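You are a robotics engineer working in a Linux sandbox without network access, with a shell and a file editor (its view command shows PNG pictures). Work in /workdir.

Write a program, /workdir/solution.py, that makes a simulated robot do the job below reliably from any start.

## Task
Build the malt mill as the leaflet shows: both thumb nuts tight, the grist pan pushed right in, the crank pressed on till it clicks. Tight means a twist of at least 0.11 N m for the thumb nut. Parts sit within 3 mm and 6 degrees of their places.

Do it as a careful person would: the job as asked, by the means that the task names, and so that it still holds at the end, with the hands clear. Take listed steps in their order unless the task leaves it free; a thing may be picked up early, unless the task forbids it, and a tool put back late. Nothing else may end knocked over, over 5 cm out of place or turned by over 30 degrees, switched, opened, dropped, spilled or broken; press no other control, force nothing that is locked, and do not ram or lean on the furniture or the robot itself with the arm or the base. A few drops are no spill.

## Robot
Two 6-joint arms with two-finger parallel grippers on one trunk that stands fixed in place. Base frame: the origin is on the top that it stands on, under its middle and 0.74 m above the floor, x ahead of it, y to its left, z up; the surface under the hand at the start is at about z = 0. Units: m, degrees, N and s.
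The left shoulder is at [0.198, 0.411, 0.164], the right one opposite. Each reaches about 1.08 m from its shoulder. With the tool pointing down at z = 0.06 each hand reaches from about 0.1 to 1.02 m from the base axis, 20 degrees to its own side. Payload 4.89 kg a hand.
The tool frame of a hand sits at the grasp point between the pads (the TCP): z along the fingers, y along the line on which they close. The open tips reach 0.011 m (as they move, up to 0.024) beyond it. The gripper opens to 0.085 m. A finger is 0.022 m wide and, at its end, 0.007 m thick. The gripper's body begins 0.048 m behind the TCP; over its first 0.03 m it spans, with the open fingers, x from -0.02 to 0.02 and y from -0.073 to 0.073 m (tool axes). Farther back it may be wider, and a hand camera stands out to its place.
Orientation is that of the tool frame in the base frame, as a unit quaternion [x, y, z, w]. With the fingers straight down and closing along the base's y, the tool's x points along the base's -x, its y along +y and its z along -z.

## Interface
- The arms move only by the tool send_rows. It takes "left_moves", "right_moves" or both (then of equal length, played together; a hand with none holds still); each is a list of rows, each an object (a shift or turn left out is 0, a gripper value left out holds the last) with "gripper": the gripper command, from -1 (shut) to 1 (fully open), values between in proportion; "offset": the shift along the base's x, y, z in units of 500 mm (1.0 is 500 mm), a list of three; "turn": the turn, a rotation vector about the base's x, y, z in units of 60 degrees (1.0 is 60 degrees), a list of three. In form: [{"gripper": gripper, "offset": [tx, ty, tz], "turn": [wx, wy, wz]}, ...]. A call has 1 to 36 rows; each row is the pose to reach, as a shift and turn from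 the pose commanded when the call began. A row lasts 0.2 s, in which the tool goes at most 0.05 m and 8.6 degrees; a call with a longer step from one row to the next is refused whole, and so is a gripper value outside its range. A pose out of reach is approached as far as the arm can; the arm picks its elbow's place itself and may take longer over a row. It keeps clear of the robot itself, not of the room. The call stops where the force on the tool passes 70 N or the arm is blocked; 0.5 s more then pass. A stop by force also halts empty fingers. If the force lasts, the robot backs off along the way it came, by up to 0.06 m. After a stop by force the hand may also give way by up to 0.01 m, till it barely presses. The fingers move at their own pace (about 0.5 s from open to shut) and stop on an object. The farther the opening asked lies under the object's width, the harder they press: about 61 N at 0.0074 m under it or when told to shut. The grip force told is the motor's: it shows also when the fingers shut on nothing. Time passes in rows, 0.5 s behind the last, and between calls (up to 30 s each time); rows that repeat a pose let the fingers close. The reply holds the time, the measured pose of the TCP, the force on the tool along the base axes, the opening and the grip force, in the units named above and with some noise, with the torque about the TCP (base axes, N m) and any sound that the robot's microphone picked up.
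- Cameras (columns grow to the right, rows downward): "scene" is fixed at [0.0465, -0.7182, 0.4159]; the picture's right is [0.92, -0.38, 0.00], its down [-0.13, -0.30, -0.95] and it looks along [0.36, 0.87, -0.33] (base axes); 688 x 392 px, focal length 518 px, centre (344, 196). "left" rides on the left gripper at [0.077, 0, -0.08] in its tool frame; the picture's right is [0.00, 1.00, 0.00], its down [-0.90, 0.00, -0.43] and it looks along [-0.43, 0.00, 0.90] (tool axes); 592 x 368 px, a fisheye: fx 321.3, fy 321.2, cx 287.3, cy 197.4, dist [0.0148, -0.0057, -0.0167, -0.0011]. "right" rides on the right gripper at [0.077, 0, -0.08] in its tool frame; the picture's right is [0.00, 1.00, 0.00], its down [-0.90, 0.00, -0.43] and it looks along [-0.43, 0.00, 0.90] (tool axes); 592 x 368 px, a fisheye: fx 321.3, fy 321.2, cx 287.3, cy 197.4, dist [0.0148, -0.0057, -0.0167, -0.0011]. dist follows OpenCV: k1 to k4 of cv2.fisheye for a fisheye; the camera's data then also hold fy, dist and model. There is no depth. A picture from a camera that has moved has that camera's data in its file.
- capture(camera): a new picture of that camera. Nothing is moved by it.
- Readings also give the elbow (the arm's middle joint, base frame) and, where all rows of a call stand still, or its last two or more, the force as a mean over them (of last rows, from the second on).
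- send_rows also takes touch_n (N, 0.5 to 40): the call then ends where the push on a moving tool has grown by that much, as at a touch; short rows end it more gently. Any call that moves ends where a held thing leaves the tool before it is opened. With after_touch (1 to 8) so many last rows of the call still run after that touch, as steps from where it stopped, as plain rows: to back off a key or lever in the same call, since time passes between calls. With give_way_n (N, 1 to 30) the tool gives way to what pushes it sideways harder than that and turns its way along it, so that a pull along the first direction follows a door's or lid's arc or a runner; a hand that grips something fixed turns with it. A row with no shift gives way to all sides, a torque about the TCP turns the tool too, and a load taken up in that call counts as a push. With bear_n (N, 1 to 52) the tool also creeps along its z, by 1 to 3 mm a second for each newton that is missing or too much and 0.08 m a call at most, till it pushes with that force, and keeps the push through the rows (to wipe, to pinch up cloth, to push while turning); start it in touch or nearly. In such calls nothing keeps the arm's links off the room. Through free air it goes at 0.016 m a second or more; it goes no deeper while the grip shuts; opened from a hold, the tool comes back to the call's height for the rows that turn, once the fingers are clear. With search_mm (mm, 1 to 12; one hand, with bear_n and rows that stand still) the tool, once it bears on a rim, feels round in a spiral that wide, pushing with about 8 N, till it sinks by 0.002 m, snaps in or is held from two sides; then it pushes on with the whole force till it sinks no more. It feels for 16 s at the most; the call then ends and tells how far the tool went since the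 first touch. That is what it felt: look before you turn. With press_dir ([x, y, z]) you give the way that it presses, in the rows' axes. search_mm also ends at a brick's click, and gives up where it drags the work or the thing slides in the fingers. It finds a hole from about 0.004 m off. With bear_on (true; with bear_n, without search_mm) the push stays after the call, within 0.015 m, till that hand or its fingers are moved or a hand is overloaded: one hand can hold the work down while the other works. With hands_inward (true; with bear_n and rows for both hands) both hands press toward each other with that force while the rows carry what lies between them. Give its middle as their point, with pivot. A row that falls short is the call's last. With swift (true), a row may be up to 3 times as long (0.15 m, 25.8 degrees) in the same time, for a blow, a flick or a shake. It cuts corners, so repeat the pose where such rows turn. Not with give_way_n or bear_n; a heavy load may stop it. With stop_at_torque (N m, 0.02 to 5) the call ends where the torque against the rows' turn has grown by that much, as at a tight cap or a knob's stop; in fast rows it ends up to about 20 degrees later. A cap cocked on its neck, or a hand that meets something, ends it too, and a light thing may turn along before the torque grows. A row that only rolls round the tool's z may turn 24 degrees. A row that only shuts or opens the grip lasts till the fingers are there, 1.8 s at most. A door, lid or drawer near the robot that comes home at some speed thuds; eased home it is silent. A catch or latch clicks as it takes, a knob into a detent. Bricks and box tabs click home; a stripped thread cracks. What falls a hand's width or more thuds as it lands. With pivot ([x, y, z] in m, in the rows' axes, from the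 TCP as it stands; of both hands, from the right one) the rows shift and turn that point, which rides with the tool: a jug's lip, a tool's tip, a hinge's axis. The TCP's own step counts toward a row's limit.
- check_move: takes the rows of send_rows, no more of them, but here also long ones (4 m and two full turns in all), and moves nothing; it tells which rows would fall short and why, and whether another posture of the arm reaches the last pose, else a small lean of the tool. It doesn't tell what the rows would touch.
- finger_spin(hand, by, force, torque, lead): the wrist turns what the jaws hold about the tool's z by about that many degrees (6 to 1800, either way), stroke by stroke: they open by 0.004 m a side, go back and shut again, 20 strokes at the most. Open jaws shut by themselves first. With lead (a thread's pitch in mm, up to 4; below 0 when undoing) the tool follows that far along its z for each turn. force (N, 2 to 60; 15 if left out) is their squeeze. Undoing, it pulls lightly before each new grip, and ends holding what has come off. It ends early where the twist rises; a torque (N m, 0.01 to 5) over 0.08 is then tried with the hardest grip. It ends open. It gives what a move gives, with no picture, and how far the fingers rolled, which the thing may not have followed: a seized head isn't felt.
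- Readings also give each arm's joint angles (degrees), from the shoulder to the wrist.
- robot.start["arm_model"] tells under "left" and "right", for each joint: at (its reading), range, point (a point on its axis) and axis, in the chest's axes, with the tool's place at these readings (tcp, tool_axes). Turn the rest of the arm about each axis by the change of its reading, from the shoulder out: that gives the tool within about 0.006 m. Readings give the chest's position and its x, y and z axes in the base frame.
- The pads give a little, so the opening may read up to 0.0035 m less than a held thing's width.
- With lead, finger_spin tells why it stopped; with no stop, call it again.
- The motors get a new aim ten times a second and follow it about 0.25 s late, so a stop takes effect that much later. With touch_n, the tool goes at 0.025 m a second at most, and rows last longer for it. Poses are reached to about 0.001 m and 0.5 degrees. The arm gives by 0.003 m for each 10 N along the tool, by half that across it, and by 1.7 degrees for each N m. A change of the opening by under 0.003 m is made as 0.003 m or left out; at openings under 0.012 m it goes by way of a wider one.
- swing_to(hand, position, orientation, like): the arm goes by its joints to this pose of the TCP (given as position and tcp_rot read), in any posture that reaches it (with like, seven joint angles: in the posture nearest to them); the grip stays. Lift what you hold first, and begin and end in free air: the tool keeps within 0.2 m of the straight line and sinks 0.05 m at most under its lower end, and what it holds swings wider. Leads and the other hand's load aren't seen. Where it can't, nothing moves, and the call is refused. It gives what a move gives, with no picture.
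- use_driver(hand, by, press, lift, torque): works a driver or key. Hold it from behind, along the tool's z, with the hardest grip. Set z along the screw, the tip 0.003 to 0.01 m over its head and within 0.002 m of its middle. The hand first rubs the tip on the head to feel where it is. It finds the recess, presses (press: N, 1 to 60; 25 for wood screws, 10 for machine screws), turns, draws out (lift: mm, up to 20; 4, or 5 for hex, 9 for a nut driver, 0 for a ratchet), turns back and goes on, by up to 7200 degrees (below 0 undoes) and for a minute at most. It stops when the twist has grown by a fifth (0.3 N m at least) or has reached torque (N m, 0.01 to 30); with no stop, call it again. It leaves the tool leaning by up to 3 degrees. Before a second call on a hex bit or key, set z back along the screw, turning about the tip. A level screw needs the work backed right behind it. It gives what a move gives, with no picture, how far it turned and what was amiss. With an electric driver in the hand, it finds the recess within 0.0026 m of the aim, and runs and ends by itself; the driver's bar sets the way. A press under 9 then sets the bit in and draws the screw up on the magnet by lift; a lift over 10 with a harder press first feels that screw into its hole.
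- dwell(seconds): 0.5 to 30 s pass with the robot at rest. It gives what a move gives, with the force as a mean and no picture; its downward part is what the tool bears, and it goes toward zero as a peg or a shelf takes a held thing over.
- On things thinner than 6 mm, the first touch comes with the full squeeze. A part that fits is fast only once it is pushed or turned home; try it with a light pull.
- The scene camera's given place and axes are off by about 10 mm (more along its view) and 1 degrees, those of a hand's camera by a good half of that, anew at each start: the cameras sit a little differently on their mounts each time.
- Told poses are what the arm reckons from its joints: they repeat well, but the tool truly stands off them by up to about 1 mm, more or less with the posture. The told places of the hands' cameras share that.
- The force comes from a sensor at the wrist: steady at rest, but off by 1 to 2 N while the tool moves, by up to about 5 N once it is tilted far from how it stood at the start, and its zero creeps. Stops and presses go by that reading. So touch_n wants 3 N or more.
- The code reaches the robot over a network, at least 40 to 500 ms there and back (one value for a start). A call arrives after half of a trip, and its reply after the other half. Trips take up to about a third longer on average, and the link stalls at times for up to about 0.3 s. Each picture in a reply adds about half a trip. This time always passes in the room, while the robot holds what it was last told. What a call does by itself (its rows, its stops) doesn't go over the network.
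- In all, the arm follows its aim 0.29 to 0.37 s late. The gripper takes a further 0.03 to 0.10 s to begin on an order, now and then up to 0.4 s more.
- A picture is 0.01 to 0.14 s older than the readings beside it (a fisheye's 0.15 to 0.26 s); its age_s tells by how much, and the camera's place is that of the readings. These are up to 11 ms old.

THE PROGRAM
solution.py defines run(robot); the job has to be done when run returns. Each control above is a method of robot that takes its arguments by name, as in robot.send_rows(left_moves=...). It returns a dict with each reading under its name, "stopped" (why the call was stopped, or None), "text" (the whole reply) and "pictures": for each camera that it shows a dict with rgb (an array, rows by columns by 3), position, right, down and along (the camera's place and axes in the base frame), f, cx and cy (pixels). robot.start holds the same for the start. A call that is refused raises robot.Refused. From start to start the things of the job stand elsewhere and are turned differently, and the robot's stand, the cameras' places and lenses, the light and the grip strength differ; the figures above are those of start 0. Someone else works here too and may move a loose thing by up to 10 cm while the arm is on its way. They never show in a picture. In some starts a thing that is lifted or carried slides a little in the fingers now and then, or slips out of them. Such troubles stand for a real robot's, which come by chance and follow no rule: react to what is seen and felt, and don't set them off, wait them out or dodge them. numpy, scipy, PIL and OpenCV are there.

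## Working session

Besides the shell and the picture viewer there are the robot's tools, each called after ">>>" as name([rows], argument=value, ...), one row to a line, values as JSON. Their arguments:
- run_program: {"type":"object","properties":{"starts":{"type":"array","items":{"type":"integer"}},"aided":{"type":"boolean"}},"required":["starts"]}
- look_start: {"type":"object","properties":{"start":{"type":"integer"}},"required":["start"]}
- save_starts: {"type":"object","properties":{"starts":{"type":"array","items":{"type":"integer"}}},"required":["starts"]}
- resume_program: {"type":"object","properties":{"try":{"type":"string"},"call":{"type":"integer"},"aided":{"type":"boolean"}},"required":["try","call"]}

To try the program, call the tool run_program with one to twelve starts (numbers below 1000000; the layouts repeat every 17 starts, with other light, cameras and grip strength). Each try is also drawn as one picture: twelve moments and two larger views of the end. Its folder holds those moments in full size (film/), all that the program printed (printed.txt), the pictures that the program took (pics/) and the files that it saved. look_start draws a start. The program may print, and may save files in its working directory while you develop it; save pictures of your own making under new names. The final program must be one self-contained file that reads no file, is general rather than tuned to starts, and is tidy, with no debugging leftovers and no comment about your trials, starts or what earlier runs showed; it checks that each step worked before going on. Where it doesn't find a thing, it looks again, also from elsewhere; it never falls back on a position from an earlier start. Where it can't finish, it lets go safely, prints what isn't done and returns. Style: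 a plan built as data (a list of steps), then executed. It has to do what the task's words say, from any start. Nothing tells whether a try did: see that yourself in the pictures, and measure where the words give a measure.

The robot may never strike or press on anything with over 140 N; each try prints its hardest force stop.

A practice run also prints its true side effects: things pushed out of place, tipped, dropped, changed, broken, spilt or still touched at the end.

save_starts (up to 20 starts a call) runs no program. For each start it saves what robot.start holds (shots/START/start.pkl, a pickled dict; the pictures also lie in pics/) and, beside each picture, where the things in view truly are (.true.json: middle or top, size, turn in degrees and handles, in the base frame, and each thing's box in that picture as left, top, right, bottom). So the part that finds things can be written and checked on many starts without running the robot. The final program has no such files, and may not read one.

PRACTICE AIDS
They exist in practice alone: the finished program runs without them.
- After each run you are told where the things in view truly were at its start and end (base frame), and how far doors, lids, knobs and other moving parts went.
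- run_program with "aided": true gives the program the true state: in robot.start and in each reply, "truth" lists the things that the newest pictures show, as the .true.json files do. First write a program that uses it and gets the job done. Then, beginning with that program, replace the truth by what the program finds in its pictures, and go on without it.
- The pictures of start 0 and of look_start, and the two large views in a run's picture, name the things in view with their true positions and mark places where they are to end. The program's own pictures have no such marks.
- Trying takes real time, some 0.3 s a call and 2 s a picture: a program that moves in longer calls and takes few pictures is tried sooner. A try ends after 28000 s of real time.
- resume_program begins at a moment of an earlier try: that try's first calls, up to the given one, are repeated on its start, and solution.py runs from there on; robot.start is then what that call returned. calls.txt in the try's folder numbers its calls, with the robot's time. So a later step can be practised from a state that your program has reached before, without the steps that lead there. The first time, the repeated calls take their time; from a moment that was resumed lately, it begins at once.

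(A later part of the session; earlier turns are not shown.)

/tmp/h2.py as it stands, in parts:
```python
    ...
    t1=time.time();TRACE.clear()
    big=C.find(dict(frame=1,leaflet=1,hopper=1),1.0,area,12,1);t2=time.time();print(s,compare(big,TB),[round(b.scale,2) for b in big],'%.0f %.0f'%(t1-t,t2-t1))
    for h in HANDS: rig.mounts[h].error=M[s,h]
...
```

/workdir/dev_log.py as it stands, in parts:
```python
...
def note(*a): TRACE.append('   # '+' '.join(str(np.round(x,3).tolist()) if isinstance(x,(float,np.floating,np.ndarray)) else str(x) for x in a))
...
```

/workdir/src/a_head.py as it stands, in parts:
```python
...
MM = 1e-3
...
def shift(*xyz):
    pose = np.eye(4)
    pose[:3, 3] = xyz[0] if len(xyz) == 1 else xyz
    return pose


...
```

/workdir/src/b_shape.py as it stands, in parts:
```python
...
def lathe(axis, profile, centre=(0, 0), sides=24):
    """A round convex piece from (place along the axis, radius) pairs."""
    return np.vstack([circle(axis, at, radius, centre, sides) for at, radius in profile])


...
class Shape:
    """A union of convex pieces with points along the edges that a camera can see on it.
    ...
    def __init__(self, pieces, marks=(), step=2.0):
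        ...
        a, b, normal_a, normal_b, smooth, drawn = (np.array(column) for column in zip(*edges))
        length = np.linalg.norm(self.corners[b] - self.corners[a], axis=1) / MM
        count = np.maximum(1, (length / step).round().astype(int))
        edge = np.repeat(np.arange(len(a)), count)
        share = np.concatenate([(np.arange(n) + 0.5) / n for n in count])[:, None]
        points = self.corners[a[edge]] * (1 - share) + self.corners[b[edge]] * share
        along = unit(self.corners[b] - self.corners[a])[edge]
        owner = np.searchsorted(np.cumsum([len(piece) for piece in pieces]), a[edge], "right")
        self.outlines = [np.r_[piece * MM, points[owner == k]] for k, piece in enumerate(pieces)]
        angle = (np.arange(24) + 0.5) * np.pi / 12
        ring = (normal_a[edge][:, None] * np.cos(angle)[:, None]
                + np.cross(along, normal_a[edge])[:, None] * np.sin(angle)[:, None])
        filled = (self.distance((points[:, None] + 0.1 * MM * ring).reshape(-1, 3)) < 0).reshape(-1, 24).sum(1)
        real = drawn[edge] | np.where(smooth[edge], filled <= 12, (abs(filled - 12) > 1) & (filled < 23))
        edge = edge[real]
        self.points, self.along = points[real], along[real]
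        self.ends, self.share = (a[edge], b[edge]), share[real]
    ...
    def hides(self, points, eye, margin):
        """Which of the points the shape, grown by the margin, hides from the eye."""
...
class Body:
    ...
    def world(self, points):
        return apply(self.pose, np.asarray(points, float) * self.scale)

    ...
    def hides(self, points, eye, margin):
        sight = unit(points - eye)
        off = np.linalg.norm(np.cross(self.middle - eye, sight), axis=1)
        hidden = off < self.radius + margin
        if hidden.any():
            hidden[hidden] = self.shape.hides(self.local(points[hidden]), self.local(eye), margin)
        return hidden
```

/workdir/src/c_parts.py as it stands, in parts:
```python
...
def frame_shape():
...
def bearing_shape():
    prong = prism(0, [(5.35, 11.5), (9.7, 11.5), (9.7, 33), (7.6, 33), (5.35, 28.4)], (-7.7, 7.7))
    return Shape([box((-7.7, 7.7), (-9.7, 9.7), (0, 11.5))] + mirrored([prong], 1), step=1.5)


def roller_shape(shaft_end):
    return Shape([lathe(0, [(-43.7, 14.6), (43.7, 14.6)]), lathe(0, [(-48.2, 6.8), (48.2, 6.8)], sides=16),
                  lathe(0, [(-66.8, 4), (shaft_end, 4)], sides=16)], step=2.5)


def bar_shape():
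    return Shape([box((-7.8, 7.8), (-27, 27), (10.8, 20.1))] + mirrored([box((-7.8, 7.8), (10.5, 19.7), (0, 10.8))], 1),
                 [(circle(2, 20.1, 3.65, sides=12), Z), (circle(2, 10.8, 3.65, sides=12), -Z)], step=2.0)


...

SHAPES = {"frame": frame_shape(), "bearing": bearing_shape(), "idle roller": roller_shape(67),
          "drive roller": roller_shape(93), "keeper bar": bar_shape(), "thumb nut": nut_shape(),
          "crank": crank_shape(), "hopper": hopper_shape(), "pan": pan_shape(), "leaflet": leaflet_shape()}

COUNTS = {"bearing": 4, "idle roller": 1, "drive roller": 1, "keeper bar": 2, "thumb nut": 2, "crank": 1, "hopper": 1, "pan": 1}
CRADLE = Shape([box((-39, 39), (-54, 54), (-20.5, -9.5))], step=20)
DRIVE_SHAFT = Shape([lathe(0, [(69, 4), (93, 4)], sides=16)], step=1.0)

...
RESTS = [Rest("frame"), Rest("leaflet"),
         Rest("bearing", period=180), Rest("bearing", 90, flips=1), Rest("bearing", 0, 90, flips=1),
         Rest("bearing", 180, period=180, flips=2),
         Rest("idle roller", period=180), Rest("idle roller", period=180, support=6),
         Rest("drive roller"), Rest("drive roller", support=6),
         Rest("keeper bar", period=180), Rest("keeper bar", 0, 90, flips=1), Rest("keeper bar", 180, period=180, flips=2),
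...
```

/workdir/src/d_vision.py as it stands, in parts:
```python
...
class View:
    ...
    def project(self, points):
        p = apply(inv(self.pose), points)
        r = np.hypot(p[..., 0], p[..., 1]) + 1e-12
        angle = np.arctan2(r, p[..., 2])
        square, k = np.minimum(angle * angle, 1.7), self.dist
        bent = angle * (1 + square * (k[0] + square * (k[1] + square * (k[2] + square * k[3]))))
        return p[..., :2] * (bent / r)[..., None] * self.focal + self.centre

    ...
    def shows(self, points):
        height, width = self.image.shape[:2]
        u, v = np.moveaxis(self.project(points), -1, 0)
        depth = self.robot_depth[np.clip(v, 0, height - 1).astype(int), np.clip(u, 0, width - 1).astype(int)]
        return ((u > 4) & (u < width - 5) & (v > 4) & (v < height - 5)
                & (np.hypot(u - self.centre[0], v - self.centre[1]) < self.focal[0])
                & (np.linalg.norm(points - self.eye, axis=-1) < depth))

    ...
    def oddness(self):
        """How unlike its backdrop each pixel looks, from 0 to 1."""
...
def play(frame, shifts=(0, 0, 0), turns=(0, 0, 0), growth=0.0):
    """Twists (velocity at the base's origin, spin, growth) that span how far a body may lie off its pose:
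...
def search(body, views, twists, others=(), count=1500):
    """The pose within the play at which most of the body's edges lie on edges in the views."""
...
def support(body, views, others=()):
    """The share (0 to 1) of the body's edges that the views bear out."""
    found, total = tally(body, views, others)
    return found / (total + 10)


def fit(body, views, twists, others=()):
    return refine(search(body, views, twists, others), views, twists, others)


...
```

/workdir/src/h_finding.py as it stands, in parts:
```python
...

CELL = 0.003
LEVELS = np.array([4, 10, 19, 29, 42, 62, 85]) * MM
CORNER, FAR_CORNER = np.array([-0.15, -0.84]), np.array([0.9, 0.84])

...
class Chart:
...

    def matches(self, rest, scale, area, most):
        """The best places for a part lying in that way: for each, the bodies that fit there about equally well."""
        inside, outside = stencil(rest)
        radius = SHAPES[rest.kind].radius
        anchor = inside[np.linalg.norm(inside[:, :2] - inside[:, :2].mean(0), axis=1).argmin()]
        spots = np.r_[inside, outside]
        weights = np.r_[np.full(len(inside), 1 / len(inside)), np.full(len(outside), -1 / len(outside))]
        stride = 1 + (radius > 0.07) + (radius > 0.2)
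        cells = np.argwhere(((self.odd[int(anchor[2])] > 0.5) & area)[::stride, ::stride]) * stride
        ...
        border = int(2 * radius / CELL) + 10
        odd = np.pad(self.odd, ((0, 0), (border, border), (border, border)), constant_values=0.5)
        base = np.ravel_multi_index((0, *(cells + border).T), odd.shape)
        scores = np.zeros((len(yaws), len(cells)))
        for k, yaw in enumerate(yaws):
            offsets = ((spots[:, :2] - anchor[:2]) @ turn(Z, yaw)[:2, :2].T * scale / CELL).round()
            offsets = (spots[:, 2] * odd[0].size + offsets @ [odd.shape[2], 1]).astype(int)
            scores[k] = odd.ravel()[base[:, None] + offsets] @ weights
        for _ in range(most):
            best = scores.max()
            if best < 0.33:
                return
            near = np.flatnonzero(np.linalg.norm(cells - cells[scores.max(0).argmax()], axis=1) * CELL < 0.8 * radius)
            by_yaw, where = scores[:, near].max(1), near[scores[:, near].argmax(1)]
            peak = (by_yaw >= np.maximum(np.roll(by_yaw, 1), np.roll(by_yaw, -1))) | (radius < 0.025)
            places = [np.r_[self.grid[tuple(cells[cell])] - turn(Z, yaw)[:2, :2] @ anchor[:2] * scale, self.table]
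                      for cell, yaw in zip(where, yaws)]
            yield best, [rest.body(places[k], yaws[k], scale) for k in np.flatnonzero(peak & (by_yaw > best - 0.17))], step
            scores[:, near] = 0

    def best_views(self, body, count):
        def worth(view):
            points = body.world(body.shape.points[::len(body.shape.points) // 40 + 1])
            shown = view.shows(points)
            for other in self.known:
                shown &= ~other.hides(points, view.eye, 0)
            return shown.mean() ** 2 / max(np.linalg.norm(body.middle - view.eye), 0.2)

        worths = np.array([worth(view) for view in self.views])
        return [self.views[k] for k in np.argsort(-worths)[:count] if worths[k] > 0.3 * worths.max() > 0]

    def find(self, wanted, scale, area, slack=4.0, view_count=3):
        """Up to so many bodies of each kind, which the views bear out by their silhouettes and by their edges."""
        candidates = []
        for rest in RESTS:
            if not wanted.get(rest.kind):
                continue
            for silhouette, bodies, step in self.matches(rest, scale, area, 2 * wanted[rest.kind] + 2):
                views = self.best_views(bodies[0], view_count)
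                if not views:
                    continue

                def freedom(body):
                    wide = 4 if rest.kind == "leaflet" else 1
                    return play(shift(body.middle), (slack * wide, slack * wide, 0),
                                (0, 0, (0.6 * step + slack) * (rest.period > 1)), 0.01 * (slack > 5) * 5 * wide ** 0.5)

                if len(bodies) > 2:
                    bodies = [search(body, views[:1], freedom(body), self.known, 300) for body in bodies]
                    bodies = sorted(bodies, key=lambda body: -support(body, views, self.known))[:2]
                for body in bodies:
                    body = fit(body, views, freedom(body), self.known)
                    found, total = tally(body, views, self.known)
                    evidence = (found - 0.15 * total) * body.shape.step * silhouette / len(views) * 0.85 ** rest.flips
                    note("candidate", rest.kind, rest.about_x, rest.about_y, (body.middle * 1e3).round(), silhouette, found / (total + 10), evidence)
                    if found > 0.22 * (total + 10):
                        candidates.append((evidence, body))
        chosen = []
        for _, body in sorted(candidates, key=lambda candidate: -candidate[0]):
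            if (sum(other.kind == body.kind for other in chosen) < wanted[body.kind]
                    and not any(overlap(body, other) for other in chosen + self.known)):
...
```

View /workdir/v/a.png

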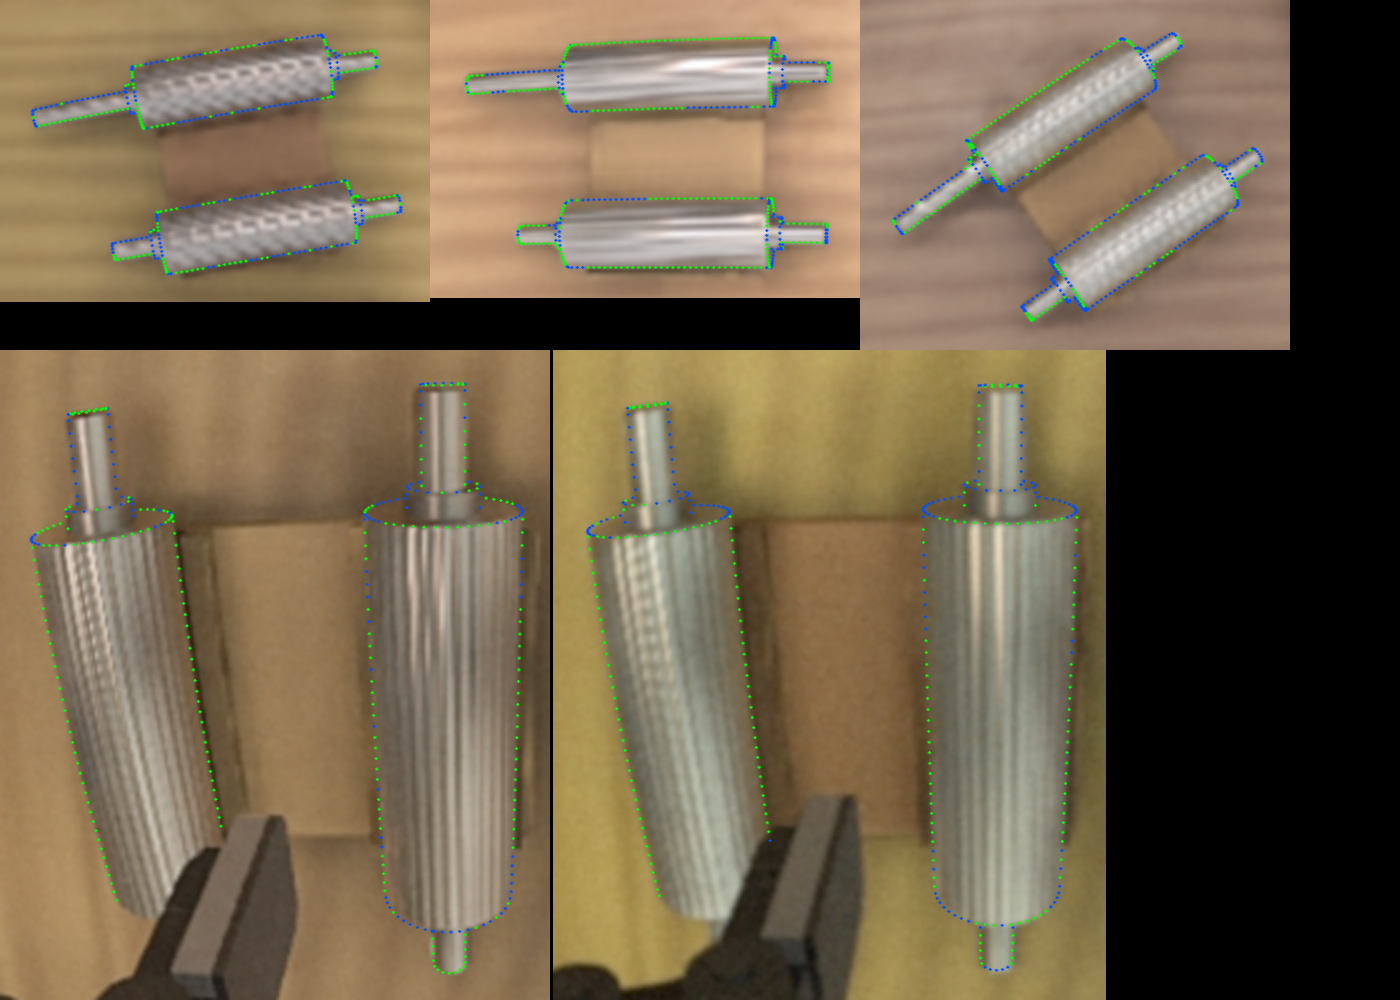

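```bash
cd /workdir && python3 - <<'E'
s=open('src/b_shape.py').read()
s=s.replace("""        self.outlines = [""","""        self.cores = [(piece.mean(0) + piece[::len(piece) // 8 + 1]) / 2 * MM for piece in pieces]
        self.outlines = [""")
open('src/b_shape.py','w').write(s)
s=open('src/c_parts.py').read()
a=s.index('def roller_shape');b=s.index('def bar_shape')
s=s[:a]+'''def roller_shape(*more):
    return Shape([lathe(0, [(-43.7, 14.6), (43.7, 14.6)]), lathe(0, [(-48.2, 6.8), (48.2, 6.8)], sides=16),
                  lathe(0, [(-66.8, 4), (66.8, 4)], sides=16), *more], step=2.5)


'''+s[b:]
s=s.replace('''SHAPES = {"frame": frame_shape(), "bearing": bearing_shape(), "idle roller": roller_shape(67),
          "drive roller": roller_shape(93),''','''SHAFT_END = lathe(0, [(66.8, 4), (93, 4)], sides=16)
SHAPES = {"frame": frame_shape(), "bearing": bearing_shape(), "idle roller": roller_shape(),
          "drive roller": roller_shape(SHAFT_END),''')
s=s.replace('DRIVE_SHAFT = Shape([lathe(0, [(69, 4), (93, 4)], sides=16)], step=1.0)','DRIVE_SHAFT = Shape([SHAFT_END], step=1.0)')
s=s.replace('''COUNTS = {"bearing": 4, "idle roller": 1, "drive roller": 1, "keeper bar": 2, "thumb nut": 2, "crank": 1, "hopper": 1, "pan": 1}
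''','''COUNTS = {"hopper": 1, "pan": 1, "crank": 1, "drive roller": 1, "idle roller": 1, "keeper bar": 2, "bearing": 4, "thumb nut": 2}
''')
open('src/c_parts.py','w').write(s)

s=open('src/d_vision.py').read()
s=s.replace('''def fit(body, views''','''def fill(body, views):
    """How much the least striking piece of the body stands out from the backdrop, from 0 to 1."""
    least = 1.0
    for core in body.shape.cores:
        points, values = body.world(core), []
        for view in views:
            u, v = view.project(points[view.shows(points)]).round().astype(int).T
            values += list(view.oddness[v, u])
        least = min(least, np.mean(values) if values else 1.0)
    return least


def fit(body, views''')
open('src/d_vision.py','w').write(s)

s=open('src/h_finding.py').read()
a=s.index('    def best_views')
s=s[:a]+'''    def best_views(self, body, count):
        def worth(view):
            points = body.world(body.shape.points[::len(body.shape.points) // 40 + 1])
            shown = view.shows(points)
            for other in self.known:
                shown &= ~other.hides(points, view.eye, 0)
            return shown.mean() ** 2 / max(np.linalg.norm(body.middle - view.eye), 0.2)

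        worths = np.array([worth(view) for view in self.views])
        return [self.views[k] for k in np.argsort(-worths)[:count] if worths[k] > 0.3 * worths.max() > 0]

    def candidates(self, rest, scale, area, rough):
        """Bodies lying in that way, each with the weight of its evidence and its edges' support."""
        for bodies, step in self.matches(rest, scale, area):
            views = self.best_views(bodies[0], 1 if rough else 3)
            slack = 2 + 8 * rough + 0.12 * bodies[0].radius / MM

            def freedom(body):
                return play(shift(body.middle), (slack, slack, 0), (0, 0, (9 + 0.3 * step) * (rest.period > 1)), 0.06 * rough)

            if len(bodies) > 3:
                bodies = [search(body, views[:1], freedom(body), self.known, 400) for body in bodies]
                bodies = sorted(bodies, key=lambda body: -support(body, views, self.known))[:3]
            for body in bodies:
                body = search(body, views, freedom(body), self.known, int(300 * slack))
                body = fit(body, views, 0.3 * freedom(body), self.known)
                share, filled = support(body, views, self.known), fill(body, views)
                note("candidate", rest.kind, rest.about_x, rest.about_y, (body.middle * 1e3).round(), share, filled)
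                if filled > 0.3 or rough:
                    yield share * (0.5 + filled) * 0.85 ** rest.flips, share, body

    def find(self, wanted, scale, area, rough=False):
        """Up to so many bodies of each kind: first all that are beyond doubt, then the likeliest for the rest."""
        found, area = [], area.astype(np.uint8)
        for flips, sure in ((0, True), (2, True), (2, False)):
            for kind, count in wanted.items():
                missing = count - sum(body.kind == kind for body in found)
                rests = [rest for rest in RESTS if rest.kind == kind and rest.flips <= flips and missing]
                options = [option for rest in rests for option in self.candidates(rest, scale, area > 0, rough)]
                for _, share, body in sorted(options, key=lambda option: -option[0]):
                    enough = SURE_SUPPORT if sure and "roller" not in kind else LEAST_SUPPORT
                    if missing and share > enough and not any(overlap(body, other) for other in found + self.known):
                        found.append(body)
                        missing -= 1
                        outline = ((footprint(body) - CORNER) / CELL)[..., ::-1].round().astype(np.int32)
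                        cv2.fillConvexPoly(area, outline, 0)
                        cv2.polylines(area, [outline], True, 0, 3)
        return found


def footprint(body):
    return cv2.convexHull(body.world(body.shape.corners)[:, :2].astype(np.float32))


def overlap(a, b):
    """Whether two bodies claim the same part of the table."""
    outlines = footprint(a), footprint(b)
    return cv2.intersectConvexConvex(*outlines)[0] > 0.6 * min(map(cv2.contourArea, outlines))
'''
s=s.replace("def matches(self, rest, scale, area, most):","def matches(self, rest, scale, area):")
s=s.replace("for _ in range(most):","for _ in range(4 if radius > 0.04 else 10):")
s=s.replace("yield best, [rest.body","yield [rest.body").replace("< 0.8 * radius)","< min(0.8 * radius, 0.04))").replace("if best < 0.33:","if best < 0.28:")
s=s.replace("CELL = 0.003\n","CELL = 0.003\nSURE_SUPPORT, LEAST_SUPPORT = 0.38, 0.22\n")
open('src/h_finding.py','w').write(s)
E
sed -i 's/1.0,area,12,1)/1.0,area,True)/; s/\[round(b.scale,2) for b in big\]/np.round([b.scale for b in big],2)/' /tmp/h2.py
(python3 /tmp/h2.py 4 22 9 > /tmp/o1 2>&1 &  python3 /tmp/h2.py 27 32 7 >/tmp/o2 2>&1; wait; cat /tmp/o1 /tmp/o2)
```

```text
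4 frame 4/179, eaflet 6/1, hopper 5/0 [1.01 1.04 1.  ] 3 12
   13 hopper 0/0, pan 1/0, crank 1/0, roller 0/0, roller 1/0, er bar 0/0, er bar 0/0, earing 1/1, earing 1/1, earing 1/1, earing 0/0, mb nut 1/2, mb nut 0/2 34
22 frame 3/0, eaflet 11/0, hopper 7/0 [0.95 1.01 0.99] 4 11
   13 hopper 1/0, pan 1/0, crank 1/0, roller 1/0, roller 1/0, er bar 0/0, er bar 1/0, earing 1/1, earing 1/1, earing 0/1, earing 0/0, mb nut 0/4, mb nut 0/4 36
9 frame 11/0, eaflet 14/0, hopper 6/1 [1.   1.01 1.  ] 4 12
   13 hopper 0/0, pan 1/0, crank 1/0, roller 2/0, roller 1/1, er bar 1/1, er bar 0/0, earing 1/0, earing 1/0, earing 0/1, earing 1/1, mb nut 0/8, mb nut 359/90 46
27 eaflet 8/1, hopper 2/1, frame 4/178 [1.07 1.03 1.04] 3 22
   13 hopper 1/0, pan 1/0, crank 1/0, roller 1/0, roller 1/0, er bar 0/0, earing 0/0, earing 0/0, earing 0/1, earing 0/0, mb nut 0/7, mb nut 1/4, er bar 0/0 42
32 frame 8/179, eaflet 6/1, hopper 6/0 [1.   0.97 0.98] 4 10
   13 hopper 1/0, crank 1/0, roller 1/0, roller 1/0, er bar 1/0, er bar 2/0, earing 1/1, earing 1/2, earing 1/1, earing 1/1, mb nut 1/5, mb nut 1/7, pan 1/180 57
7 frame 2/1, eaflet 4/0, hopper 2/0 [0.95 0.99 0.94] 4 12
   13 hopper 1/0, pan 1/0, crank 0/0, roller 1/0, roller 1/0, er bar 1/0, er bar 0/0, earing 1/0, earing 0/0, earing 1/0, earing 1/0, mb nut 1/2, mb nut 1/2 20
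```

```bash
cd /workdir && ls && wc -l src/* && cat build.sh
```

```text
__pycache__
build.sh
cal1.py
cal2.py
dev_log.py
ex1.py
ex2.py
ex3.py
ex4.py
ex5.py
ex6.py
ex7.py
ex8.py
exlib.py
f1.pkl
f1.py
f2.pkl
f2.py
f3.pkl
f3.py
f4.py
fitshape.py
layouts
layouts.py
lib0.py
mock.py
mounts006.pkl
off.py
pics
runs
shapes_par.py
shots
solution.py
src
start0
t1.py
t2.py
t3.py
t4.py
tools.py
tr.sh
v
   91 src/a_head.py
  143 src/b_shape.py
  101 src/c_parts.py
  316 src/d_vision.py
  111 src/e_arm.py
   48 src/f_grasps.py
  196 src/g_rig.py
  143 src/h_finding.py
  191 src/i_job.py
 1340 total
#!/bin/bash
# usage: build.sh [extra dev files...]   |   build.sh --final
cd /workdir
if [ "$1" = "--final" ]; then cat src/*.py | grep -v '^\s*note(' > solution.py; else cat src/*.py "$@" > solution.py; fi
python3 -m py_compile solution.py
```

```bash
cd /workdir && cat src/a_head.py src/b_shape.py src/c_parts.py
```

```text
"""Builds the malt mill as its leaflet shows.

The parts are found by fitting edge models to the pictures of the hand cameras, which calibrate
themselves on the mill frame. Every part is looked at before it is taken, measured in the fingers,
put in by feel and looked at again in its place. Lengths are in metres, those of the part models
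in millimetres, angles in degrees; a pose is a 4 x 4 matrix in the base frame.
"""
import itertools
from dataclasses import dataclass, field, replace
from functools import cache, cached_property

import cv2
import numpy as np
from scipy.spatial import ConvexHull
from scipy.spatial.distance import cdist
from scipy.spatial.transform import Rotation

MM = 1e-3
HANDS = ("left", "right")
X, Y, Z = np.eye(3)


class Setback(Exception):
    """Something didn't go as planned; the step looks again and tries anew."""


# ---------------------------------------------------------------- poses

def unit(v):
    v = np.asarray(v, float)
    return v / (np.linalg.norm(v, axis=-1, keepdims=True) + 1e-12)


def shift(*xyz):
    pose = np.eye(4)
    pose[:3, 3] = xyz[0] if len(xyz) == 1 else xyz
    return pose


def turn(axis, degrees):
    pose = np.eye(4)
    pose[:3, :3] = Rotation.from_rotvec(np.radians(degrees) * np.asarray(axis, float)).as_matrix()
    return pose


def inv(pose):
    back = np.eye(4)
    back[:3, :3] = pose[:3, :3].T
    back[:3, 3] = -pose[:3, 3] @ pose[:3, :3]
    return back


def apply(pose, points):
    return np.asarray(points, float) @ pose[:3, :3].T + pose[:3, 3]


def nudge(pose, twist):
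    """The pose shifted by twist[:3] and turned about its own origin by twist[3:6] (radians)."""
    moved = pose.copy()
    moved[:3, :3] = Rotation.from_rotvec(twist[3:6]).as_matrix() @ pose[:3, :3]
    moved[:3, 3] += twist[:3]
    return moved


def between(a, b):
    """The twist that nudges pose a into pose b."""
    return np.r_[b[:3, 3] - a[:3, 3], Rotation.from_matrix(b[:3, :3] @ a[:3, :3].T).as_rotvec()]


def apart(a, b):
    twist = between(a, b)
    return np.linalg.norm(twist[:3]), np.degrees(np.linalg.norm(twist[3:]))


def straight(a, b, step=0.008, degrees=4.0):
    """Poses on the straight way from a to b, without a."""
    distance, angle = apart(a, b)
    count = int(max(distance / step, angle / degrees)) + 1
    twist = between(a, b)
    return np.array([nudge(a, twist * (k + 1) / count) for k in range(count)])


def heading(v):
    return np.degrees(np.arctan2(v[1], v[0]))


def wrap(degrees):
    return (degrees + 180) % 360 - 180


DOWN = turn(Y, 180)


# ---------------------------------------------------------------- edge models

def box(x, y, z):
    return np.array(list(itertools.product(x, y, z)), float)


def prism(axis, outline, ends):
    """An outline in the two other coordinates, drawn out along an axis (0, 1 or 2)."""
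    return np.vstack([np.insert(np.asarray(outline, float), axis, end, 1) for end in ends])


def circle(axis, at, radius, centre=(0, 0), sides=24):
    angle = (np.arange(sides) + 0.5) * 2 * np.pi / sides
    return prism(axis, np.c_[np.cos(angle), np.sin(angle)] * radius + centre, [at])


def lathe(axis, profile, centre=(0, 0), sides=24):
    """A round convex piece from (place along the axis, radius) pairs."""
    return np.vstack([circle(axis, at, radius, centre, sides) for at, radius in profile])


def mirrored(pieces, *axes):
    for axis in axes:
        pieces = pieces + [piece * np.where(np.arange(3) == axis, -1, 1) for piece in pieces]
    return pieces


class Shape:
    """A union of convex pieces with points along the edges that a camera can see on it.

    Marks are closed outlines drawn on a face, each with that face's normal."""

    def __init__(self, pieces, marks=(), step=2.0):
        self.corners = np.vstack(list(pieces) + [outline for outline, _ in marks]) * MM
        planes, edges, first = [], [], 0
        for piece in pieces:
            hull = ConvexHull(piece * MM)
            normals = hull.equations[:, :3]
            planes.append(hull.equations[np.unique(hull.equations.round(6), axis=0, return_index=True)[1]])
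            for face, others in enumerate(hull.neighbors):
                for k, other in enumerate(others):
                    bend = normals[face] @ normals[other]
                    if other > face and bend < 0.9999:
                        a, b = np.delete(hull.simplices[face], k) + first
                        edges.append((a, b, normals[face], normals[other], bend > 0.85, False))
            first += len(piece)
        for outline, normal in marks:
            edges += [(first + k, first + (k + 1) % len(outline), normal, normal, False, True)
                      for k in range(len(outline))]
            first += len(outline)
        self.planes = np.vstack(planes)
        self.starts = np.cumsum([0] + [len(p) for p in planes[:-1]])
        self.bounds = np.array([(piece.min(0), piece.max(0)) for piece in pieces]) * MM
        self.middle = (self.corners.min(0) + self.corners.max(0)) / 2
        self.radius = np.linalg.norm(self.corners - self.middle, axis=1).max()

        a, b, normal_a, normal_b, smooth, drawn = (np.array(column) for column in zip(*edges))
        length = np.linalg.norm(self.corners[b] - self.corners[a], axis=1) / MM
        count = np.maximum(1, (length / step).round().astype(int))
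        edge = np.repeat(np.arange(len(a)), count)
        share = np.concatenate([(np.arange(n) + 0.5) / n for n in count])[:, None]
        points = self.corners[a[edge]] * (1 - share) + self.corners[b[edge]] * share
        along = unit(self.corners[b] - self.corners[a])[edge]
        owner = np.searchsorted(np.cumsum([len(piece) for piece in pieces]), a[edge], "right")
        self.cores = [(piece.mean(0) + piece[::len(piece) // 8 + 1]) / 2 * MM for piece in pieces]
        self.outlines = [np.r_[piece * MM, points[owner == k]] for k, piece in enumerate(pieces)]
        angle = (np.arange(24) + 0.5) * np.pi / 12
        ring = (normal_a[edge][:, None] * np.cos(angle)[:, None]
                + np.cross(along, normal_a[edge])[:, None] * np.sin(angle)[:, None])
        filled = (self.distance((points[:, None] + 0.1 * MM * ring).reshape(-1, 3)) < 0).reshape(-1, 24).sum(1)
        real = drawn[edge] | np.where(smooth[edge], filled <= 12, (abs(filled - 12) > 1) & (filled < 23))
        edge = edge[real]
        self.points, self.along = points[real], along[real]
        self.ends, self.share = (a[edge], b[edge]), share[real]
        self.normals, self.smooth = (normal_a[edge], normal_b[edge]), smooth[edge]
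        self.weight, self.step = np.minimum(1, (length / count / step)[edge]), step

    def distance(self, points):
        """A close lower bound of how far the points lie off the shape; below zero within it."""
        by_faces = np.maximum.reduceat(points @ self.planes[:, :3].T + self.planes[:, 3], self.starts, 1)
        beyond = np.maximum(self.bounds[:, 0] - points[:, None], points[:, None] - self.bounds[:, 1])
        by_bounds = np.linalg.norm(np.maximum(beyond, 0), axis=2)
        return np.where(by_bounds > 0, np.maximum(by_faces, by_bounds), by_faces).min(1)

    def hides(self, points, eye, margin):
        """Which of the points the shape, grown by the margin, hides from the eye."""
        near = points @ self.planes[:, :3].T + self.planes[:, 3] - margin
        far = eye @ self.planes[:, :3].T + self.planes[:, 3] - margin
        cut = near / (near - far + 1e-15)
        enter = np.maximum.reduceat(np.where(near >= far, cut, 0), self.starts, 1)
        leave = np.minimum.reduceat(np.where(near < far, cut, 1), self.starts, 1)
        return (np.maximum(enter, 0) < np.minimum(leave, 1)).any(1)

    def seen_from(self, eye, most=None):
        a, b = (np.einsum("ij,ij->i", eye - self.points, normal) > 0 for normal in self.normals)
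        index = np.flatnonzero(np.where(self.smooth, a != b, a | b))
        if most:
            index = index[::len(index) // most + 1]
        return index[~self.hides(self.points[index], eye, -0.03 * MM)]


@dataclass(eq=False)
class Body:
    """A shape at a pose and a scale."""
    shape: Shape
    pose: np.ndarray
    scale: float = 1.0
    kind: str = ""

    def at(self, pose):
        return replace(self, pose=pose)

    def local(self, points):
        return apply(inv(self.pose), points) / self.scale

    def world(self, points):
        return apply(self.pose, np.asarray(points, float) * self.scale)

    @property
    def middle(self):
        return self.world(self.shape.middle)

    @property
    def radius(self):
        return self.shape.radius * self.scale

    def clearance(self, centres, radii):
        """How far each of the spheres stays off the body; 0.05 stands for anything more."""
        gaps = np.full(radii.shape, 0.05)
        near = np.linalg.norm(centres - self.middle, axis=-1) - radii < self.radius + 0.05
        if near.any():
            gaps[near] = np.minimum(0.05, self.shape.distance(self.local(centres[near])) * self.scale - radii[near])
        return gaps

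    def hides(self, points, eye, margin):
        sight = unit(points - eye)
        off = np.linalg.norm(np.cross(self.middle - eye, sight), axis=1)
        hidden = off < self.radius + margin
        if hidden.any():
            hidden[hidden] = self.shape.hides(self.local(points[hidden]), self.local(eye), margin)
        return hidden


# ---------------------------------------------------------------- the mill's parts

def frame_shape():
    cheek = [box((46.8, 68), (-48.4, 48.4), (17.5, 79)), box((46.8, 49.4), (-48.4, 48.4), (79, 86.1)),
             box((65.5, 68), (-48.4, 48.4), (79, 86.1)), box((49.4, 65.5), (-5.1, 5.1), (79, 89.2)),
             *mirrored([box((49.4, 65.5), (25.1, 48.4), (79, 89.2))], 1),
             lathe(2, [(89.2, 2.8), (126.7, 2.8), (128.4, 2)], (57.4, 0), 16)]
    rail = [box((-46.8, 46.8), (30.2, 42.7), (71.1, 82.3)), box((-46.8, 46.8), (37.1, 42.7), (82.3, 88.8))]
    base = [box((-77.5, 77.5), (-72.6, 72.6), (2.4, 17.5)), box((-46.4, 46.4), (54.8, 64), (17.5, 36.4))]
    return Shape(base + mirrored(cheek, 0) + mirrored(rail, 1), step=3.5)


def bearing_shape():
    prong = prism(0, [(5.35, 11.5), (9.7, 11.5), (9.7, 33), (7.6, 33), (5.35, 28.4)], (-7.7, 7.7))
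    return Shape([box((-7.7, 7.7), (-9.7, 9.7), (0, 11.5))] + mirrored([prong], 1), step=1.5)


def roller_shape(*more):
    return Shape([lathe(0, [(-43.7, 14.6), (43.7, 14.6)]), lathe(0, [(-48.2, 6.8), (48.2, 6.8)], sides=16),
                  lathe(0, [(-66.8, 4), (66.8, 4)], sides=16), *more], step=2.5)


def bar_shape():
    return Shape([box((-7.8, 7.8), (-27, 27), (10.8, 20.1))] + mirrored([box((-7.8, 7.8), (10.5, 19.7), (0, 10.8))], 1),
                 [(circle(2, 20.1, 3.65, sides=12), Z), (circle(2, 10.8, 3.65, sides=12), -Z)], step=2.0)


def nut_shape():
    return Shape([lathe(2, [(4.4, 10.4), (16.4, 10.4)]), lathe(2, [(0, 6.6), (4.4, 6.6)], sides=16)],
                 [(circle(2, 16.4, 3, sides=12), Z), (circle(2, 0, 3, sides=12), -Z)], step=1.5)


def crank_shape():
    return Shape([lathe(0, [(0, 10.7), (20.2, 10.7)]), box((14.6, 19.7), (-6.3, 6.3), (-73.6, 0)),
                  lathe(0, [(19.7, 7.2), (23.8, 10.3), (68.1, 10.3), (72.6, 7.6)], (0, -66.1))], step=2.5)


def hopper_shape():
    side = prism(0, [(-35.3, 29.4), (35.3, 29.4), (64.1, 101.8), (-64.1, 101.8)], (42, 44.8))
    slope = prism(0, [(8, 31.9), (11.6, 31.9), (64.1, 101.8), (60.5, 101.8)], (-42, 42))
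    return Shape(mirrored([side], 0) + mirrored([slope, box((-42, 42), (32.6, 35.3), (0, 32.8))], 1), step=4.0)


def pan_shape():
    corner = prism(2, [(43.3, 48), (41.1, 48), (38, 50.8), (38, 53.2), (41.8, 51.8)], (0, 40.9))
    return Shape([box((-41.1, 41.1), (-50.8, 50.8), (0, 3)), box((-6.8, 6.8), (-74.9, -53.2), (14, 33))]
                 + mirrored([box((41.1, 43.3), (-48, 48), (0, 40.9))], 0)
                 + mirrored([box((-38, 38), (50.8, 53.2), (0, 40.9))], 1) + mirrored([corner], 0, 1), step=4.0)


def leaflet_shape():
    return Shape([prism(0, [(0, 0), (157, 273), (159, 272), (2, 0)], (-215, 215))], step=6.0)


def mast_shape():
    return Shape([lathe(2, [(-15, 54), (85, 54)], sides=12), box((-105, 74), (-31, 31), (85, 108)),
                  np.vstack([circle(2, 100, 28, (-5, 0), 8), circle(2, 1200, 34, (-215, 0), 8)])], step=50)


SHAFT_END = lathe(0, [(66.8, 4), (93, 4)], sides=16)
SHAPES = {"frame": frame_shape(), "bearing": bearing_shape(), "idle roller": roller_shape(),
          "drive roller": roller_shape(SHAFT_END), "keeper bar": bar_shape(), "thumb nut": nut_shape(),
          "crank": crank_shape(), "hopper": hopper_shape(), "pan": pan_shape(), "leaflet": leaflet_shape()}

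COUNTS = {"hopper": 1, "pan": 1, "crank": 1, "drive roller": 1, "idle roller": 1, "keeper bar": 2, "bearing": 4, "thumb nut": 2}
CRADLE = Shape([box((-39, 39), (-54, 54), (-20.5, -9.5))], step=20)
DRIVE_SHAFT = Shape([SHAFT_END], step=1.0)


@dataclass(frozen=True)
class Rest:
    """A way for a part to lie: turned about its x and y, on a support of that height (mm). It looks the same
    again after a turn by the period, and takes so many flips to stand as it is mounted."""
    kind: str
    about_x: float = 0
    about_y: float = 0
    period: float = 360
    flips: int = 0
    support: float = 0

    def body(self, place, yaw, scale):
        shape, lying = SHAPES[self.kind], turn(X, self.about_x) @ turn(Y, self.about_y)
        height = (self.support * MM - apply(lying, shape.corners)[:, 2].min()) * scale
        middle = apply(lying, shape.middle) * scale
        return Body(shape, shift(place) @ turn(Z, yaw) @ shift(-middle[0], -middle[1], height) @ lying, scale, self.kind)


RESTS = [Rest("frame"), Rest("leaflet"),
         Rest("bearing", period=180), Rest("bearing", 90, flips=1), Rest("bearing", 0, 90, flips=1),
         Rest("bearing", 180, period=180, flips=2),
         Rest("idle roller", period=180), Rest("idle roller", period=180, support=6),
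         Rest("drive roller"), Rest("drive roller", support=6),
         Rest("keeper bar", period=180), Rest("keeper bar", 0, 90, flips=1), Rest("keeper bar", 180, period=180, flips=2),
         Rest("thumb nut", period=1), Rest("thumb nut", 90, flips=1), Rest("thumb nut", 180, period=1, flips=2),
         Rest("crank", 90), Rest("crank", -90),
         Rest("hopper", period=180), Rest("hopper", 0, 90, flips=1), Rest("hopper", 105.8, flips=1),
         Rest("hopper", 180, period=180, flips=2),
         Rest("pan"), Rest("pan", 0, 90, flips=1), Rest("pan", 0, -90, flips=1), Rest("pan", -90, flips=1),
         Rest("pan", 180, flips=2)]
```

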